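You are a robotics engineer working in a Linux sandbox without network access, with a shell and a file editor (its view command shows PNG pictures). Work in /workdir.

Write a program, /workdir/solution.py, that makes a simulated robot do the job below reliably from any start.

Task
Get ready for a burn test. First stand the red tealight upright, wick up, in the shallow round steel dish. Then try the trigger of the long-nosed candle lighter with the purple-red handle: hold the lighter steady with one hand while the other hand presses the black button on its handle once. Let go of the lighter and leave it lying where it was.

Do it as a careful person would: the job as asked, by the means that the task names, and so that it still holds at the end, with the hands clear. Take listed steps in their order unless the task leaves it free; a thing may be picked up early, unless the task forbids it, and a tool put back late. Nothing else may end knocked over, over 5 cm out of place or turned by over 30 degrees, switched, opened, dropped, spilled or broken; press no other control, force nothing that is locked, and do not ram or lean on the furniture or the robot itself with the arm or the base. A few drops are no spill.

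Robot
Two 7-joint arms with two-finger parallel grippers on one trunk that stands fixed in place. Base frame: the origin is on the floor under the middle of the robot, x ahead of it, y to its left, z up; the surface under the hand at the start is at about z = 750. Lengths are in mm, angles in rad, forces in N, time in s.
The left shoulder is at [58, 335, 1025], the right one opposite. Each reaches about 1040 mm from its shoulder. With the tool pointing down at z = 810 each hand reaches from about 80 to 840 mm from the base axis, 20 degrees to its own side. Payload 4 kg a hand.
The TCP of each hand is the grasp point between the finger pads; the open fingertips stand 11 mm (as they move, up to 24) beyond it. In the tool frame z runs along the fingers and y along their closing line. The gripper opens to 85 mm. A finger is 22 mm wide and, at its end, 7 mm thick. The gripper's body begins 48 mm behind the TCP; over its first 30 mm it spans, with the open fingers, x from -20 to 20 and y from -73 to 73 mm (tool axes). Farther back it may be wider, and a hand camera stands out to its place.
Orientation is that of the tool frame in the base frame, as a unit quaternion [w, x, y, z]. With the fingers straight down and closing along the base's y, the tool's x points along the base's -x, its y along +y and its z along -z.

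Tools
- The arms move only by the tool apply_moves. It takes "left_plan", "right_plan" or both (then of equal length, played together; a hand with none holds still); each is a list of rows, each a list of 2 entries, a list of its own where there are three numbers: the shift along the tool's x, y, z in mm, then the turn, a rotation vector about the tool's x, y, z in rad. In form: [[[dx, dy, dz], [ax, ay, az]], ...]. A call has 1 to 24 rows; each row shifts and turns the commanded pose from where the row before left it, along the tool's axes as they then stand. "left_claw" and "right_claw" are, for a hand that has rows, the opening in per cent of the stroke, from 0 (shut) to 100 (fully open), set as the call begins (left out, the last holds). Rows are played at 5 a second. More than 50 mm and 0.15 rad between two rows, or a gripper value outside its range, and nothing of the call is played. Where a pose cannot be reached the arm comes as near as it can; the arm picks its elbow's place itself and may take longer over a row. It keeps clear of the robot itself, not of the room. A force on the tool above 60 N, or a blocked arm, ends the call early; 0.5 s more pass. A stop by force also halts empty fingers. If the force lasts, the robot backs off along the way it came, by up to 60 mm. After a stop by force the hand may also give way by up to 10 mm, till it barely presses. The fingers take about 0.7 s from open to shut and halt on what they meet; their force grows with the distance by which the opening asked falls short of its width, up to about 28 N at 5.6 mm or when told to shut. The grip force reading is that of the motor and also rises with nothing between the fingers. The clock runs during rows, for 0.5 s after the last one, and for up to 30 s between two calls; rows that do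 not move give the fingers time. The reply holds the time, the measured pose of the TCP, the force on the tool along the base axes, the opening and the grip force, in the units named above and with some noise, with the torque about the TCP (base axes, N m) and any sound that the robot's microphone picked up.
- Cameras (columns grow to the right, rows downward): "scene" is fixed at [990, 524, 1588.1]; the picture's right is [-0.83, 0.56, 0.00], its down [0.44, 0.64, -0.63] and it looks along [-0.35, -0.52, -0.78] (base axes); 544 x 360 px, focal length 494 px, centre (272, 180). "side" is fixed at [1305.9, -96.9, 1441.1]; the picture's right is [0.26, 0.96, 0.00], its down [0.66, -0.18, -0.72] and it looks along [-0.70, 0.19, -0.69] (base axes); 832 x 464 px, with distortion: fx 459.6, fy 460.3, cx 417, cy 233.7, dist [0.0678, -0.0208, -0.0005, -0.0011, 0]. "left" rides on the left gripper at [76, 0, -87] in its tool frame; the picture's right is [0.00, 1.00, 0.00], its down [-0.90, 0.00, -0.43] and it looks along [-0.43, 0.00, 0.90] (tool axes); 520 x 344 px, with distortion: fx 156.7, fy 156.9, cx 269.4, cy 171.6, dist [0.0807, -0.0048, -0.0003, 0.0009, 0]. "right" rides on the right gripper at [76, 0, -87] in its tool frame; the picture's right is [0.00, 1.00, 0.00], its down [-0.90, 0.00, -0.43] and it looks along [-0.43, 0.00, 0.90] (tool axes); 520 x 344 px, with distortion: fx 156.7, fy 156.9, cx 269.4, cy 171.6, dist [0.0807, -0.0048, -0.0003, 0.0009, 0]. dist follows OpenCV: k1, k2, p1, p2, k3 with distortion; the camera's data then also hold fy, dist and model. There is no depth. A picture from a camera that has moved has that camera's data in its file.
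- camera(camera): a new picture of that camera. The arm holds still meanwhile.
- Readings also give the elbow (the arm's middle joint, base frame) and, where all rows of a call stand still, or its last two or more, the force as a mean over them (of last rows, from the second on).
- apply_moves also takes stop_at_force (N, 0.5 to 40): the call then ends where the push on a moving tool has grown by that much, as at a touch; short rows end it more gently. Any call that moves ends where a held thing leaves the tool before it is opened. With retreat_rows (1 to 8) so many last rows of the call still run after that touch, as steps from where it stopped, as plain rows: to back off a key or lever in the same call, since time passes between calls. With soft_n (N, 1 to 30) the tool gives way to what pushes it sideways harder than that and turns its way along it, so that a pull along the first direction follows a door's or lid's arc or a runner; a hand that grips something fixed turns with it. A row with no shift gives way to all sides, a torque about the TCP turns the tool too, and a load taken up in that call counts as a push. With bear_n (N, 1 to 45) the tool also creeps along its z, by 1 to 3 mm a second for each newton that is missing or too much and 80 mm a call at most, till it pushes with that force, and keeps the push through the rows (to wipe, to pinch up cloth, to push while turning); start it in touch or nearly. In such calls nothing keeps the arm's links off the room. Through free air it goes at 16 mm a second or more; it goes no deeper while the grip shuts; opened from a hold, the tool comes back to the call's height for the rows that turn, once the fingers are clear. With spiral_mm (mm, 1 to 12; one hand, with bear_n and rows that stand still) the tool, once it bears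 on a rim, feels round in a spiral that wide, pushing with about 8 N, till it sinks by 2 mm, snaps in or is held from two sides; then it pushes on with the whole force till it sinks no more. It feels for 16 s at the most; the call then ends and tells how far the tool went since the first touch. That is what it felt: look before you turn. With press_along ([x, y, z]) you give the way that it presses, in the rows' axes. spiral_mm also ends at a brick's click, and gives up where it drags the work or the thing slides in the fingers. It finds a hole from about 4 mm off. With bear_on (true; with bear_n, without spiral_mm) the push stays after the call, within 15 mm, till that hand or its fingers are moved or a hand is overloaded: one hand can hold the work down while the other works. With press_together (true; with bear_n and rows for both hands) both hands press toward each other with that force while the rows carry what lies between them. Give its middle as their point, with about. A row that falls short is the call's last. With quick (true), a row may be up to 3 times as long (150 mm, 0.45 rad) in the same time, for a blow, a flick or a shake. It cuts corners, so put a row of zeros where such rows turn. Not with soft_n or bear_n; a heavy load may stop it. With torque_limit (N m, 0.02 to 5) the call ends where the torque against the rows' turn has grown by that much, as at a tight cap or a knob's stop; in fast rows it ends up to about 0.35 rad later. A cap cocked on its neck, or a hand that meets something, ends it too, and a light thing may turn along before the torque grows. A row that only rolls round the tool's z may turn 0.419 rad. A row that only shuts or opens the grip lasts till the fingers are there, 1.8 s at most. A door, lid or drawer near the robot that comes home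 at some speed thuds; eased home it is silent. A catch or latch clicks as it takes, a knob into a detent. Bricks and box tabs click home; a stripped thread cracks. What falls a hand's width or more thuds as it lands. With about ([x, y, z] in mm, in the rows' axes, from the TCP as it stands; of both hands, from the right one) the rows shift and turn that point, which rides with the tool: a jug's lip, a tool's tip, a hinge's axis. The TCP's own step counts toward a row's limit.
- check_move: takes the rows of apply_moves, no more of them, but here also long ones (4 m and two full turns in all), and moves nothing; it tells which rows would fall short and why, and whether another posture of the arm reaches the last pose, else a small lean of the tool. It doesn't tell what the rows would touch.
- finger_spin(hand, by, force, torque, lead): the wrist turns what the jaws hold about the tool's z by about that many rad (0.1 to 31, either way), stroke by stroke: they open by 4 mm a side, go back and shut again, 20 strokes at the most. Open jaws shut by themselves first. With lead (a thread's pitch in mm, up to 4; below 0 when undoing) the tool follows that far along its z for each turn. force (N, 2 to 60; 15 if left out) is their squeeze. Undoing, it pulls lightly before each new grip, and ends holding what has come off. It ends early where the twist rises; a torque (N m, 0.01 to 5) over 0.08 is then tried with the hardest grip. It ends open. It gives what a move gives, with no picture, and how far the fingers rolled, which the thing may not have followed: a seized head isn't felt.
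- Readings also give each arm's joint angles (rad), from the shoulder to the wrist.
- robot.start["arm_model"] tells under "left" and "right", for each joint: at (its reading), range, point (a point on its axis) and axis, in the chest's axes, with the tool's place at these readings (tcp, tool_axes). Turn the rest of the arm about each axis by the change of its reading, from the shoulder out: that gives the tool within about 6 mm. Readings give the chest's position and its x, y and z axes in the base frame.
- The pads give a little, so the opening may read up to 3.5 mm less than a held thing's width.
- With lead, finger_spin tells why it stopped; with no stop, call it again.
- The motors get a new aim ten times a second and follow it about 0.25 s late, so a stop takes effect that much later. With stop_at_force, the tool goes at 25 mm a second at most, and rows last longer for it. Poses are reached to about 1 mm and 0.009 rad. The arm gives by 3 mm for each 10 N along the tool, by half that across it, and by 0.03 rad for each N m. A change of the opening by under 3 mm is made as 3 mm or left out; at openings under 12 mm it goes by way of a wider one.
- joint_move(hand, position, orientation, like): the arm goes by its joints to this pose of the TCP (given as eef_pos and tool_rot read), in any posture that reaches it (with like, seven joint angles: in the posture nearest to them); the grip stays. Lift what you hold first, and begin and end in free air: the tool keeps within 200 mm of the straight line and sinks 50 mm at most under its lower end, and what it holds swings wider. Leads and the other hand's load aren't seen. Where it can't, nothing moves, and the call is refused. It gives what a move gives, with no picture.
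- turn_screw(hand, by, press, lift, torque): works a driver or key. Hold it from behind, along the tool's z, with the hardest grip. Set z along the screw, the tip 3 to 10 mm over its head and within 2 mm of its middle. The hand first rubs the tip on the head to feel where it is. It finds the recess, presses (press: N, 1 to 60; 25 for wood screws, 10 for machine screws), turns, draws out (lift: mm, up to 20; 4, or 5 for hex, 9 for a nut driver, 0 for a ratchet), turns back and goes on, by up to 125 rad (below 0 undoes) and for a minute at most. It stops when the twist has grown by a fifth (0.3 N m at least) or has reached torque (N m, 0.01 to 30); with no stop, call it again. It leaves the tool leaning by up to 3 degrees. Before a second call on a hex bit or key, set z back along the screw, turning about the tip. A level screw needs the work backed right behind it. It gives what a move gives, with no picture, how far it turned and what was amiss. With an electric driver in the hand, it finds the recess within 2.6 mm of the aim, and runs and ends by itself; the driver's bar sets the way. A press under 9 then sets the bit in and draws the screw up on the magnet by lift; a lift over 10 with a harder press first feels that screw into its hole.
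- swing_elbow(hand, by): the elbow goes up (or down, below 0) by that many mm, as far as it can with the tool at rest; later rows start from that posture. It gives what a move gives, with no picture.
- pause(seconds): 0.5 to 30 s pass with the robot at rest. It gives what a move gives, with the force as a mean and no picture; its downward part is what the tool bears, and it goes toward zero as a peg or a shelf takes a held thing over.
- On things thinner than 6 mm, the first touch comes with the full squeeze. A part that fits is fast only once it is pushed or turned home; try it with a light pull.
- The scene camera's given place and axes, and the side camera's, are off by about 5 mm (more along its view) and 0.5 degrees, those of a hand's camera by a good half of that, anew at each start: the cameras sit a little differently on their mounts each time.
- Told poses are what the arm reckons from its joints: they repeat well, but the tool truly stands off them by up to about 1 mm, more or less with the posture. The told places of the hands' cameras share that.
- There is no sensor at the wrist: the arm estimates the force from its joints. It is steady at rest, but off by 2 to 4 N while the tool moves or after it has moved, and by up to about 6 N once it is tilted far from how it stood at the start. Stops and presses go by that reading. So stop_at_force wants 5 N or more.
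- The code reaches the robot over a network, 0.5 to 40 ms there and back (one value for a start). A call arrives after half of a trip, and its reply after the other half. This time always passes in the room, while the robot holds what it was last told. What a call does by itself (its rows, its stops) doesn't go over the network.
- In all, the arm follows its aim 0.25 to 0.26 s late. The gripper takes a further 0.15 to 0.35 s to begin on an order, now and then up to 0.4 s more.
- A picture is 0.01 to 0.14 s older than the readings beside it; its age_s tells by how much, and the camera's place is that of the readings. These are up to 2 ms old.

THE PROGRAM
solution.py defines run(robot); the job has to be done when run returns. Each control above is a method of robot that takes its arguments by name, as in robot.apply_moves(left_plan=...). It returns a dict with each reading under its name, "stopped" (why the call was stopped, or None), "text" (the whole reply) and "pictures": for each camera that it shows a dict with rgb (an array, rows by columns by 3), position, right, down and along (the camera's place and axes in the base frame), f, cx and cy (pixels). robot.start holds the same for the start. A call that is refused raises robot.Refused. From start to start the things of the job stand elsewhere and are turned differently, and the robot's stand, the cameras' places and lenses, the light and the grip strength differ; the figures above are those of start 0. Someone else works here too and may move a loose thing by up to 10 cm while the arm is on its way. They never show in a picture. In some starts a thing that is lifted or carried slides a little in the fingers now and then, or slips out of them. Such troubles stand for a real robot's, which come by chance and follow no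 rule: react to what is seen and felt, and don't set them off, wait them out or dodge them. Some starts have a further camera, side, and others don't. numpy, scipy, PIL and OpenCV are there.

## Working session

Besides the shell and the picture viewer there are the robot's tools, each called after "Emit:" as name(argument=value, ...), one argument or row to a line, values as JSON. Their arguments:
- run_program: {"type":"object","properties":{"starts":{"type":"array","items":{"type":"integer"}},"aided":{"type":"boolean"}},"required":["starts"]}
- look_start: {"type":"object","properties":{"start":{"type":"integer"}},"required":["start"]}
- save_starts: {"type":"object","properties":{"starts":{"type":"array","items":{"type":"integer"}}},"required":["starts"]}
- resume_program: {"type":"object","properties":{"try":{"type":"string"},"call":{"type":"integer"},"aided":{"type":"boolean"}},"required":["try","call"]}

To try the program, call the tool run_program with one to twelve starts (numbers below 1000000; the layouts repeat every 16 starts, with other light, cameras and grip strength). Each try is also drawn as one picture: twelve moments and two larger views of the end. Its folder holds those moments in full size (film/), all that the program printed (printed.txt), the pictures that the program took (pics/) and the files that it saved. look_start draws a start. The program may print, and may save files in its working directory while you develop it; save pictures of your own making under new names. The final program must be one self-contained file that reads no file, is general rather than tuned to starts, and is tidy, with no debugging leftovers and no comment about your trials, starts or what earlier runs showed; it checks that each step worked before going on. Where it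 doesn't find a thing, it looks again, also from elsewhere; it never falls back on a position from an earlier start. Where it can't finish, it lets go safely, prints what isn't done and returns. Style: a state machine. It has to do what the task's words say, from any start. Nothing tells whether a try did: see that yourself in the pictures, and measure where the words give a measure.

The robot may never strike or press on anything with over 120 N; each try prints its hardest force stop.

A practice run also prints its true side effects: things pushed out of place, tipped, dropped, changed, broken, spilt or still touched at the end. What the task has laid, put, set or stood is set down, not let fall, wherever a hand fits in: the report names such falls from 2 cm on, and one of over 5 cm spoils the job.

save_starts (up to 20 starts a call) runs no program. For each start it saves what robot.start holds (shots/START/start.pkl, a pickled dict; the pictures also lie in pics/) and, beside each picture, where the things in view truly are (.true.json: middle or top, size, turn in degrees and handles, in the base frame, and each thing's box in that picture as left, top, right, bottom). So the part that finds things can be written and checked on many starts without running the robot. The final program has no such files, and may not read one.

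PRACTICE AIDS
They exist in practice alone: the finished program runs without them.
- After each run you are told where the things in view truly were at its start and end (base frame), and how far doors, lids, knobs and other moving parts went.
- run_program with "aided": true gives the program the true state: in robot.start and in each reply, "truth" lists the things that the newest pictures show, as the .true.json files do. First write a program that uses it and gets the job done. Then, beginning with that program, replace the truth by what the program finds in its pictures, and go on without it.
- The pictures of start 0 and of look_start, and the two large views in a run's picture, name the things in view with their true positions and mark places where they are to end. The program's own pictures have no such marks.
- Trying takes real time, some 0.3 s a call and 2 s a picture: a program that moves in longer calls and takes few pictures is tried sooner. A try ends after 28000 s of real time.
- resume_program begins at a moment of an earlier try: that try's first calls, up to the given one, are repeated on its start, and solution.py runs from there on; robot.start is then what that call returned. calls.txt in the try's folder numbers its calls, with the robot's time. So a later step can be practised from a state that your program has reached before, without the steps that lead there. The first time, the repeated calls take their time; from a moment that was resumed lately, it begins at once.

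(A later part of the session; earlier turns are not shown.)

View /workdir/runs/029_start3016/film.png

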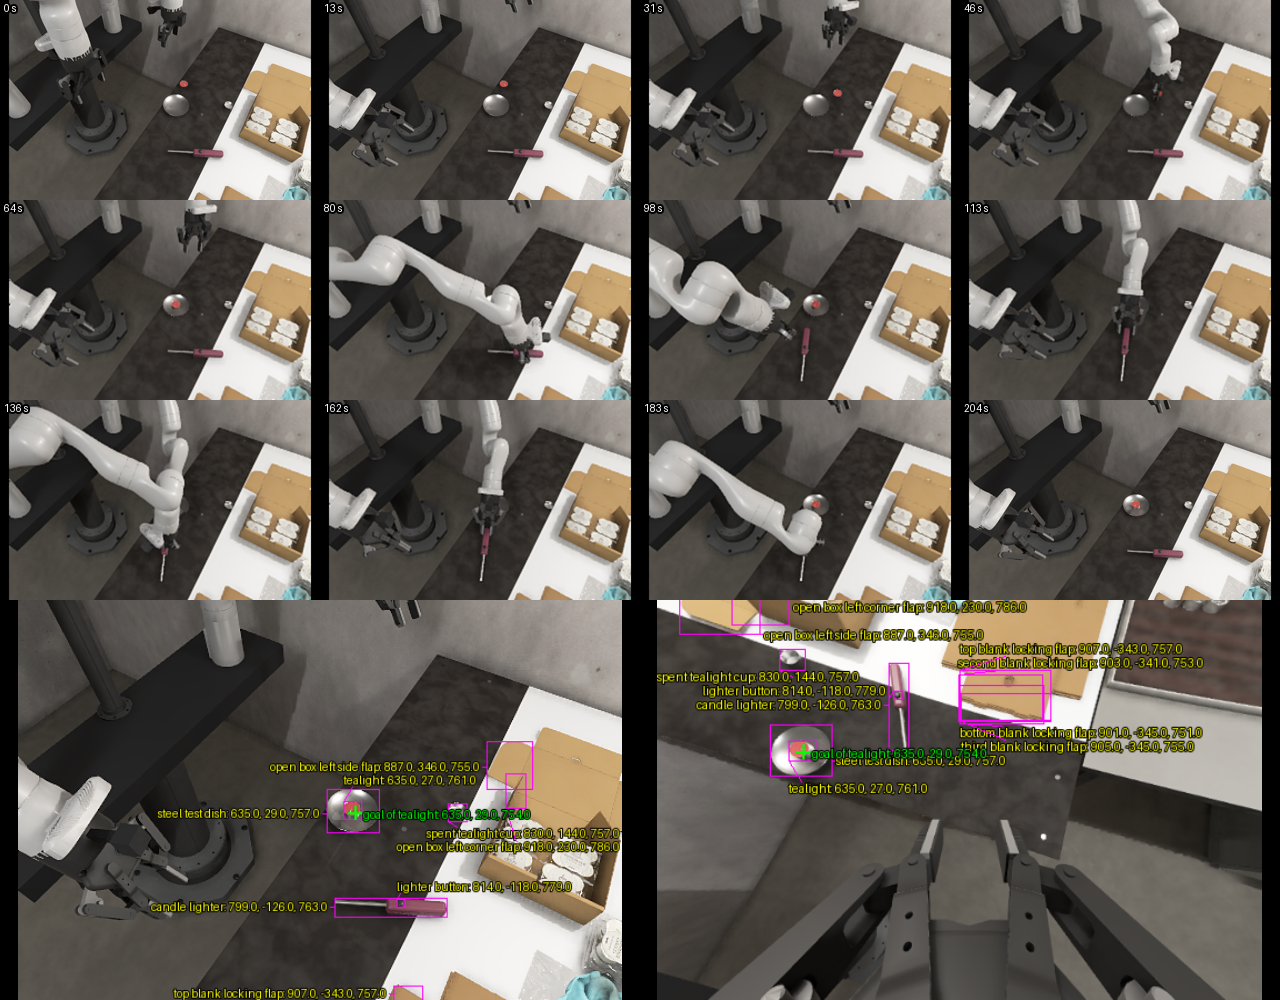

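```bash
cd /workdir && for d in runs/028_start3009 runs/029_start3016 runs/029_start3018; do echo "== $d"; cat $d/printed.txt; ls $d/pics | grep png | tr '\n' ' '; echo; cmp $d/solution.py solution.py && echo same; done
```

```text
== runs/028_start3009
GRIP_TEALIGHT: the tealight is not between the fingers
Done.
000_left.png 000_right.png 000_scene.png 000_side.png 007_scene.png 008_right.png 009_left.png 010_side.png 015_right.png 017_right.png 022_scene.png 023_right.png 024_left.png 025_side.png 033_left.png 036_left.png 043_left.png 049_left.png 056_scene.png 057_right.png 058_left.png 059_side.png 066_right.png 068_right.png 076_left.png 103_scene.png 104_right.png 105_left.png 106_side.png 
same
== runs/029_start3016
GRIP_TEALIGHT: the tealight is not between the fingers
Done.
000_left.png 000_right.png 000_scene.png 000_side.png 007_scene.png 008_right.png 009_left.png 010_side.png 015_left.png 018_left.png 023_scene.png 024_right.png 025_left.png 026_side.png 030_left.png 033_left.png 038_left.png 044_left.png 048_scene.png 049_right.png 050_left.png 051_side.png 056_right.png 059_right.png 072_scene.png 073_right.png 074_left.png 075_side.png 080_left.png 082_left.png 093_right.png 119_scene.png 120_right.png 121_left.png 122_side.png 126_right.png 129_right.png 140_scene.png 141_right.png 142_left.png 143_side.png 
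same
== runs/029_start3018
GRIP_TEALIGHT: the tealight is not between the fingers
Done.
000_left.png 000_right.png 000_scene.png 000_side.png 007_scene.png 008_right.png 009_left.png 010_side.png 015_right.png 018_right.png 023_scene.png 024_right.png 025_left.png 026_side.png 033_left.png 035_left.png 042_left.png 049_left.png 053_scene.png 054_right.png 055_left.png 056_side.png 066_left.png 068_left.png 076_right.png 106_scene.png 107_right.png 108_left.png 109_side.png 
same
```

```bash
cd /workdir && python3 - <<'E'
from PIL import Image, ImageDraw
sets={'028_start3009':['007_scene','015_right','017_right','022_scene'],
'029_start3016':['007_scene','015_left','018_left','023_scene'],
'029_start3018':['007_scene','015_right','018_right','023_scene']}
W,H=480,318
im=Image.new('RGB',(W*4,H*3))
for r,(d,ps) in enumerate(sets.items()):
    for c,p in enumerate(ps):
        a=Image.open(f'runs/{d}/pics/{p}.png').convert('RGB').resize((W,H))
        ImageDraw.Draw(a).text((4,4),d[4:]+' '+p,fill=(255,255,0))
        im.paste(a,(c*W,r*H))
im.save('/tmp/setbacks.png')
E
for d in 028_start3009 029_start3016 029_start3018; do echo == $d; sed -n 12,24p runs/$d/calls.txt | cut -c1-220; done
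```

```text
== 028_start3009
12 19.5 s camera
13 23.9 s apply_moves
14 23.9 s camera
15 25.9 s apply_moves
16 28.7 s joint_move
17 30.9 s joint_move
18 30.9 s camera
19 31.0 s camera
20 31.1 s camera
21 31.2 s camera
22 33.3 s apply_moves
23 36.7 s joint_move
24 39.5 s joint_move
== 029_start3016
12 20.8 s camera
13 25.6 s apply_moves
14 25.6 s camera
15 27.8 s apply_moves
16 30.8 s joint_move
17 33.2 s joint_move
18 33.2 s camera
19 33.3 s camera
20 33.4 s camera
21 33.5 s camera
22 38.3 s joint_move
23 41.6 s joint_move
24 41.6 s camera
== 029_start3018
12 21.0 s camera
13 25.5 s apply_moves
14 25.5 s camera
15 27.7 s apply_moves
16 30.8 s joint_move
17 33.2 s joint_move
18 33.2 s camera
19 33.3 s camera
20 33.3 s camera
21 33.4 s camera
22 35.5 s apply_moves
23 39.3 s joint_move
24 42.5 s joint_move
```

View /tmp/setbacks.png

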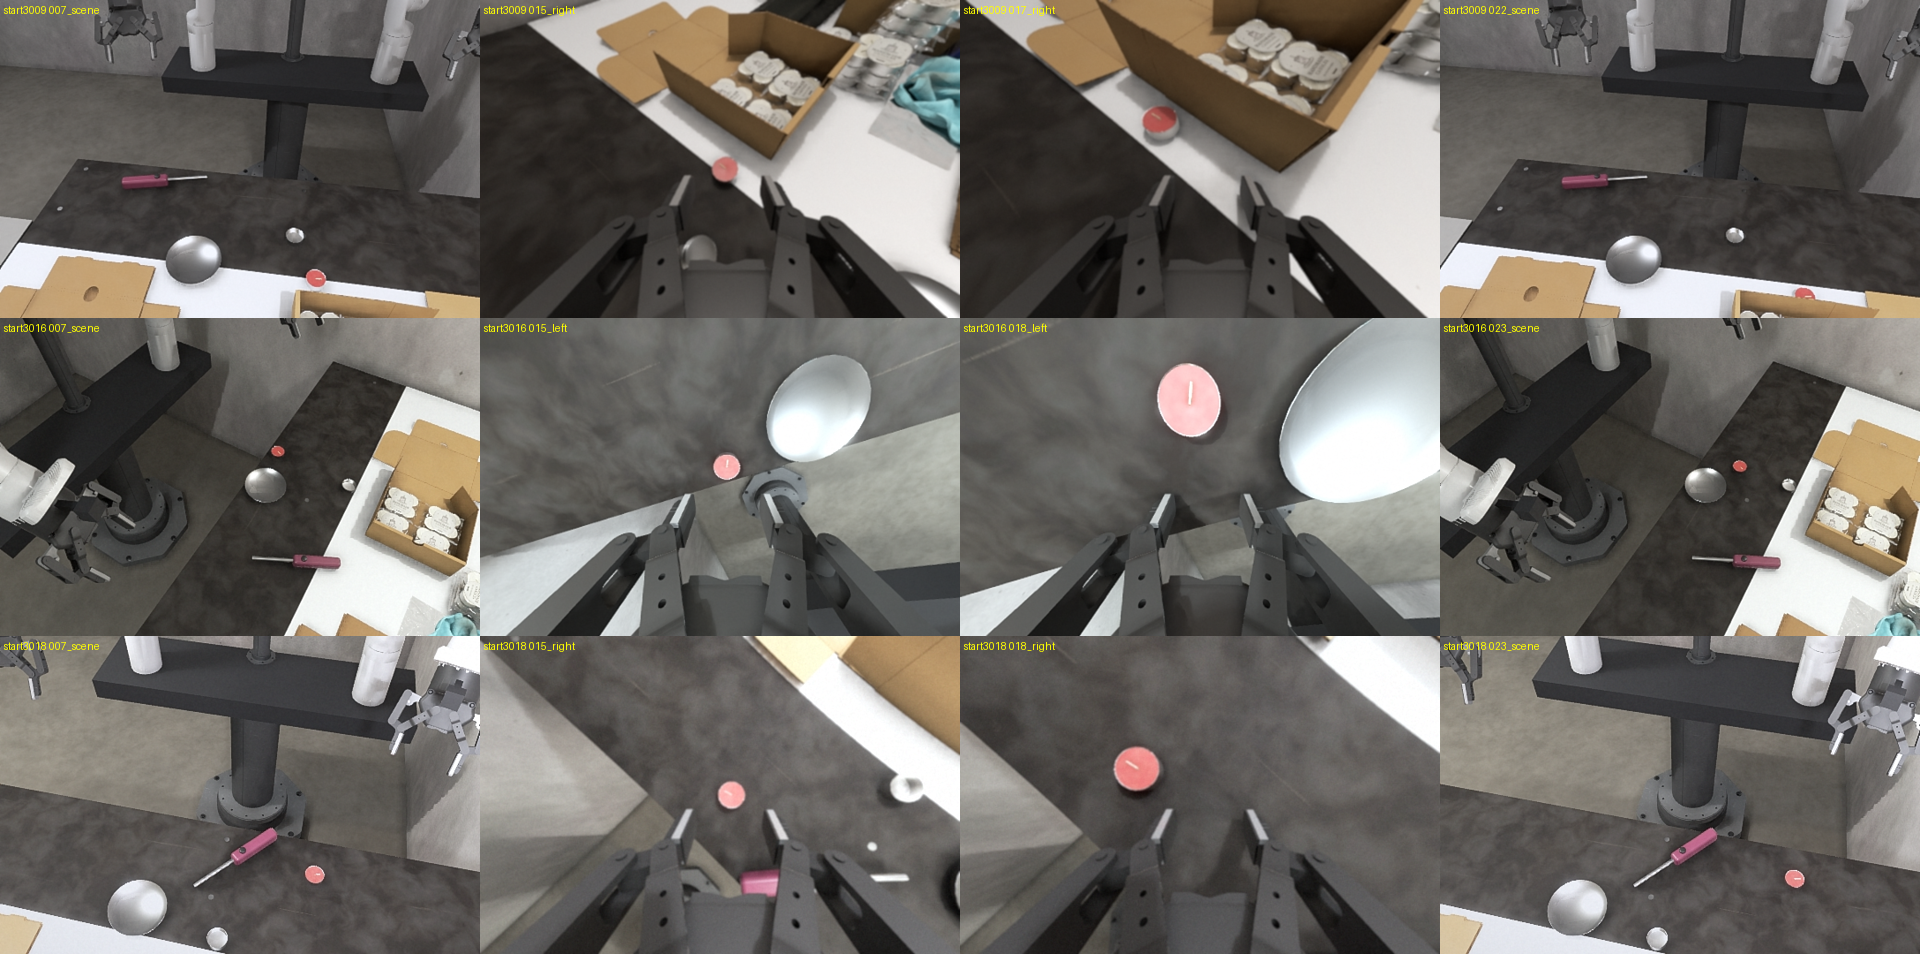

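```bash
cd /workdir && python3 -m py_compile solution.py && echo compiles; grep -nE "truth|open\(|imwrite|imread|pickle|\.save\(|np\.load|DEBUG|debug|start [0-9]|trial" solution.py; grep -nE "^(import|from) " solution.py; grep -n "print(" solution.py; sed -n 1,25p solution.py; for d in runs/028_* runs/029_* runs/030_*; do cmp -s $d/solution.py solution.py && echo -n "same " ; echo "$d: $(tr '\n' '|' < $d/printed.txt)"; done
```

```text
compiles
7:import itertools
8:from collections import Counter, namedtuple
9:from contextlib import suppress
10:from enum import Enum
12:import cv2
13:import numpy as np
14:from scipy import ndimage
15:from scipy.optimize import least_squares
16:from scipy.spatial.transform import Rotation
932:                print(f"{state.name}: {trouble}")
940:        print("Not done: " + "; ".join(undone) if undone else "Done.")
1089:            print("Looking for the " + " and the ".join(missing))
"""Stand the red tealight in the steel dish, then try the candle lighter's trigger once.

The program is a state machine (class Job). Below it lie three layers: the geometry of the
arms and hands, the finding of things in pictures, and the choice of hand poses.
Lengths are in mm, angles in rad and forces in N; places are in the base frame.
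"""
import itertools
from collections import Counter, namedtuple
from contextlib import suppress
from enum import Enum

import cv2
import numpy as np
from scipy import ndimage
from scipy.optimize import least_squares
from scipy.spatial.transform import Rotation

HANDS = ("left", "right")
OTHER = {"left": "right", "right": "left"}
UP = np.array([0.0, 0.0, 1.0])

TABLE = 750.0                                   # height of the work top
AREA = ((440.0, -560.0), (1140.0, 560.0))       # the part of it that is searched
INBOARD = 660.0                                 # things are put aside no nearer than this x
WALL = 545.0                                    # the arms stay to the right of this y
same runs/028_start3008: Done.|
same runs/028_start3009: GRIP_TEALIGHT: the tealight is not between the fingers|Done.|
same runs/028_start3010: Done.|
same runs/028_start3011: Done.|
same runs/028_start3012: Done.|
same runs/028_start3013: Done.|
same runs/029_start3014: Done.|
same runs/029_start3015: Done.|
same runs/029_start3016: GRIP_TEALIGHT: the tealight is not between the fingers|Done.|
same runs/029_start3017: Done.|
same runs/029_start3018: GRIP_TEALIGHT: the tealight is not between the fingers|Done.|
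same runs/030_start3019: Done.|
same runs/030_start3020: Done.|
same runs/030_start3021: Done.|
same runs/030_start3022: Done.|
same runs/030_start3023: Done.|
```

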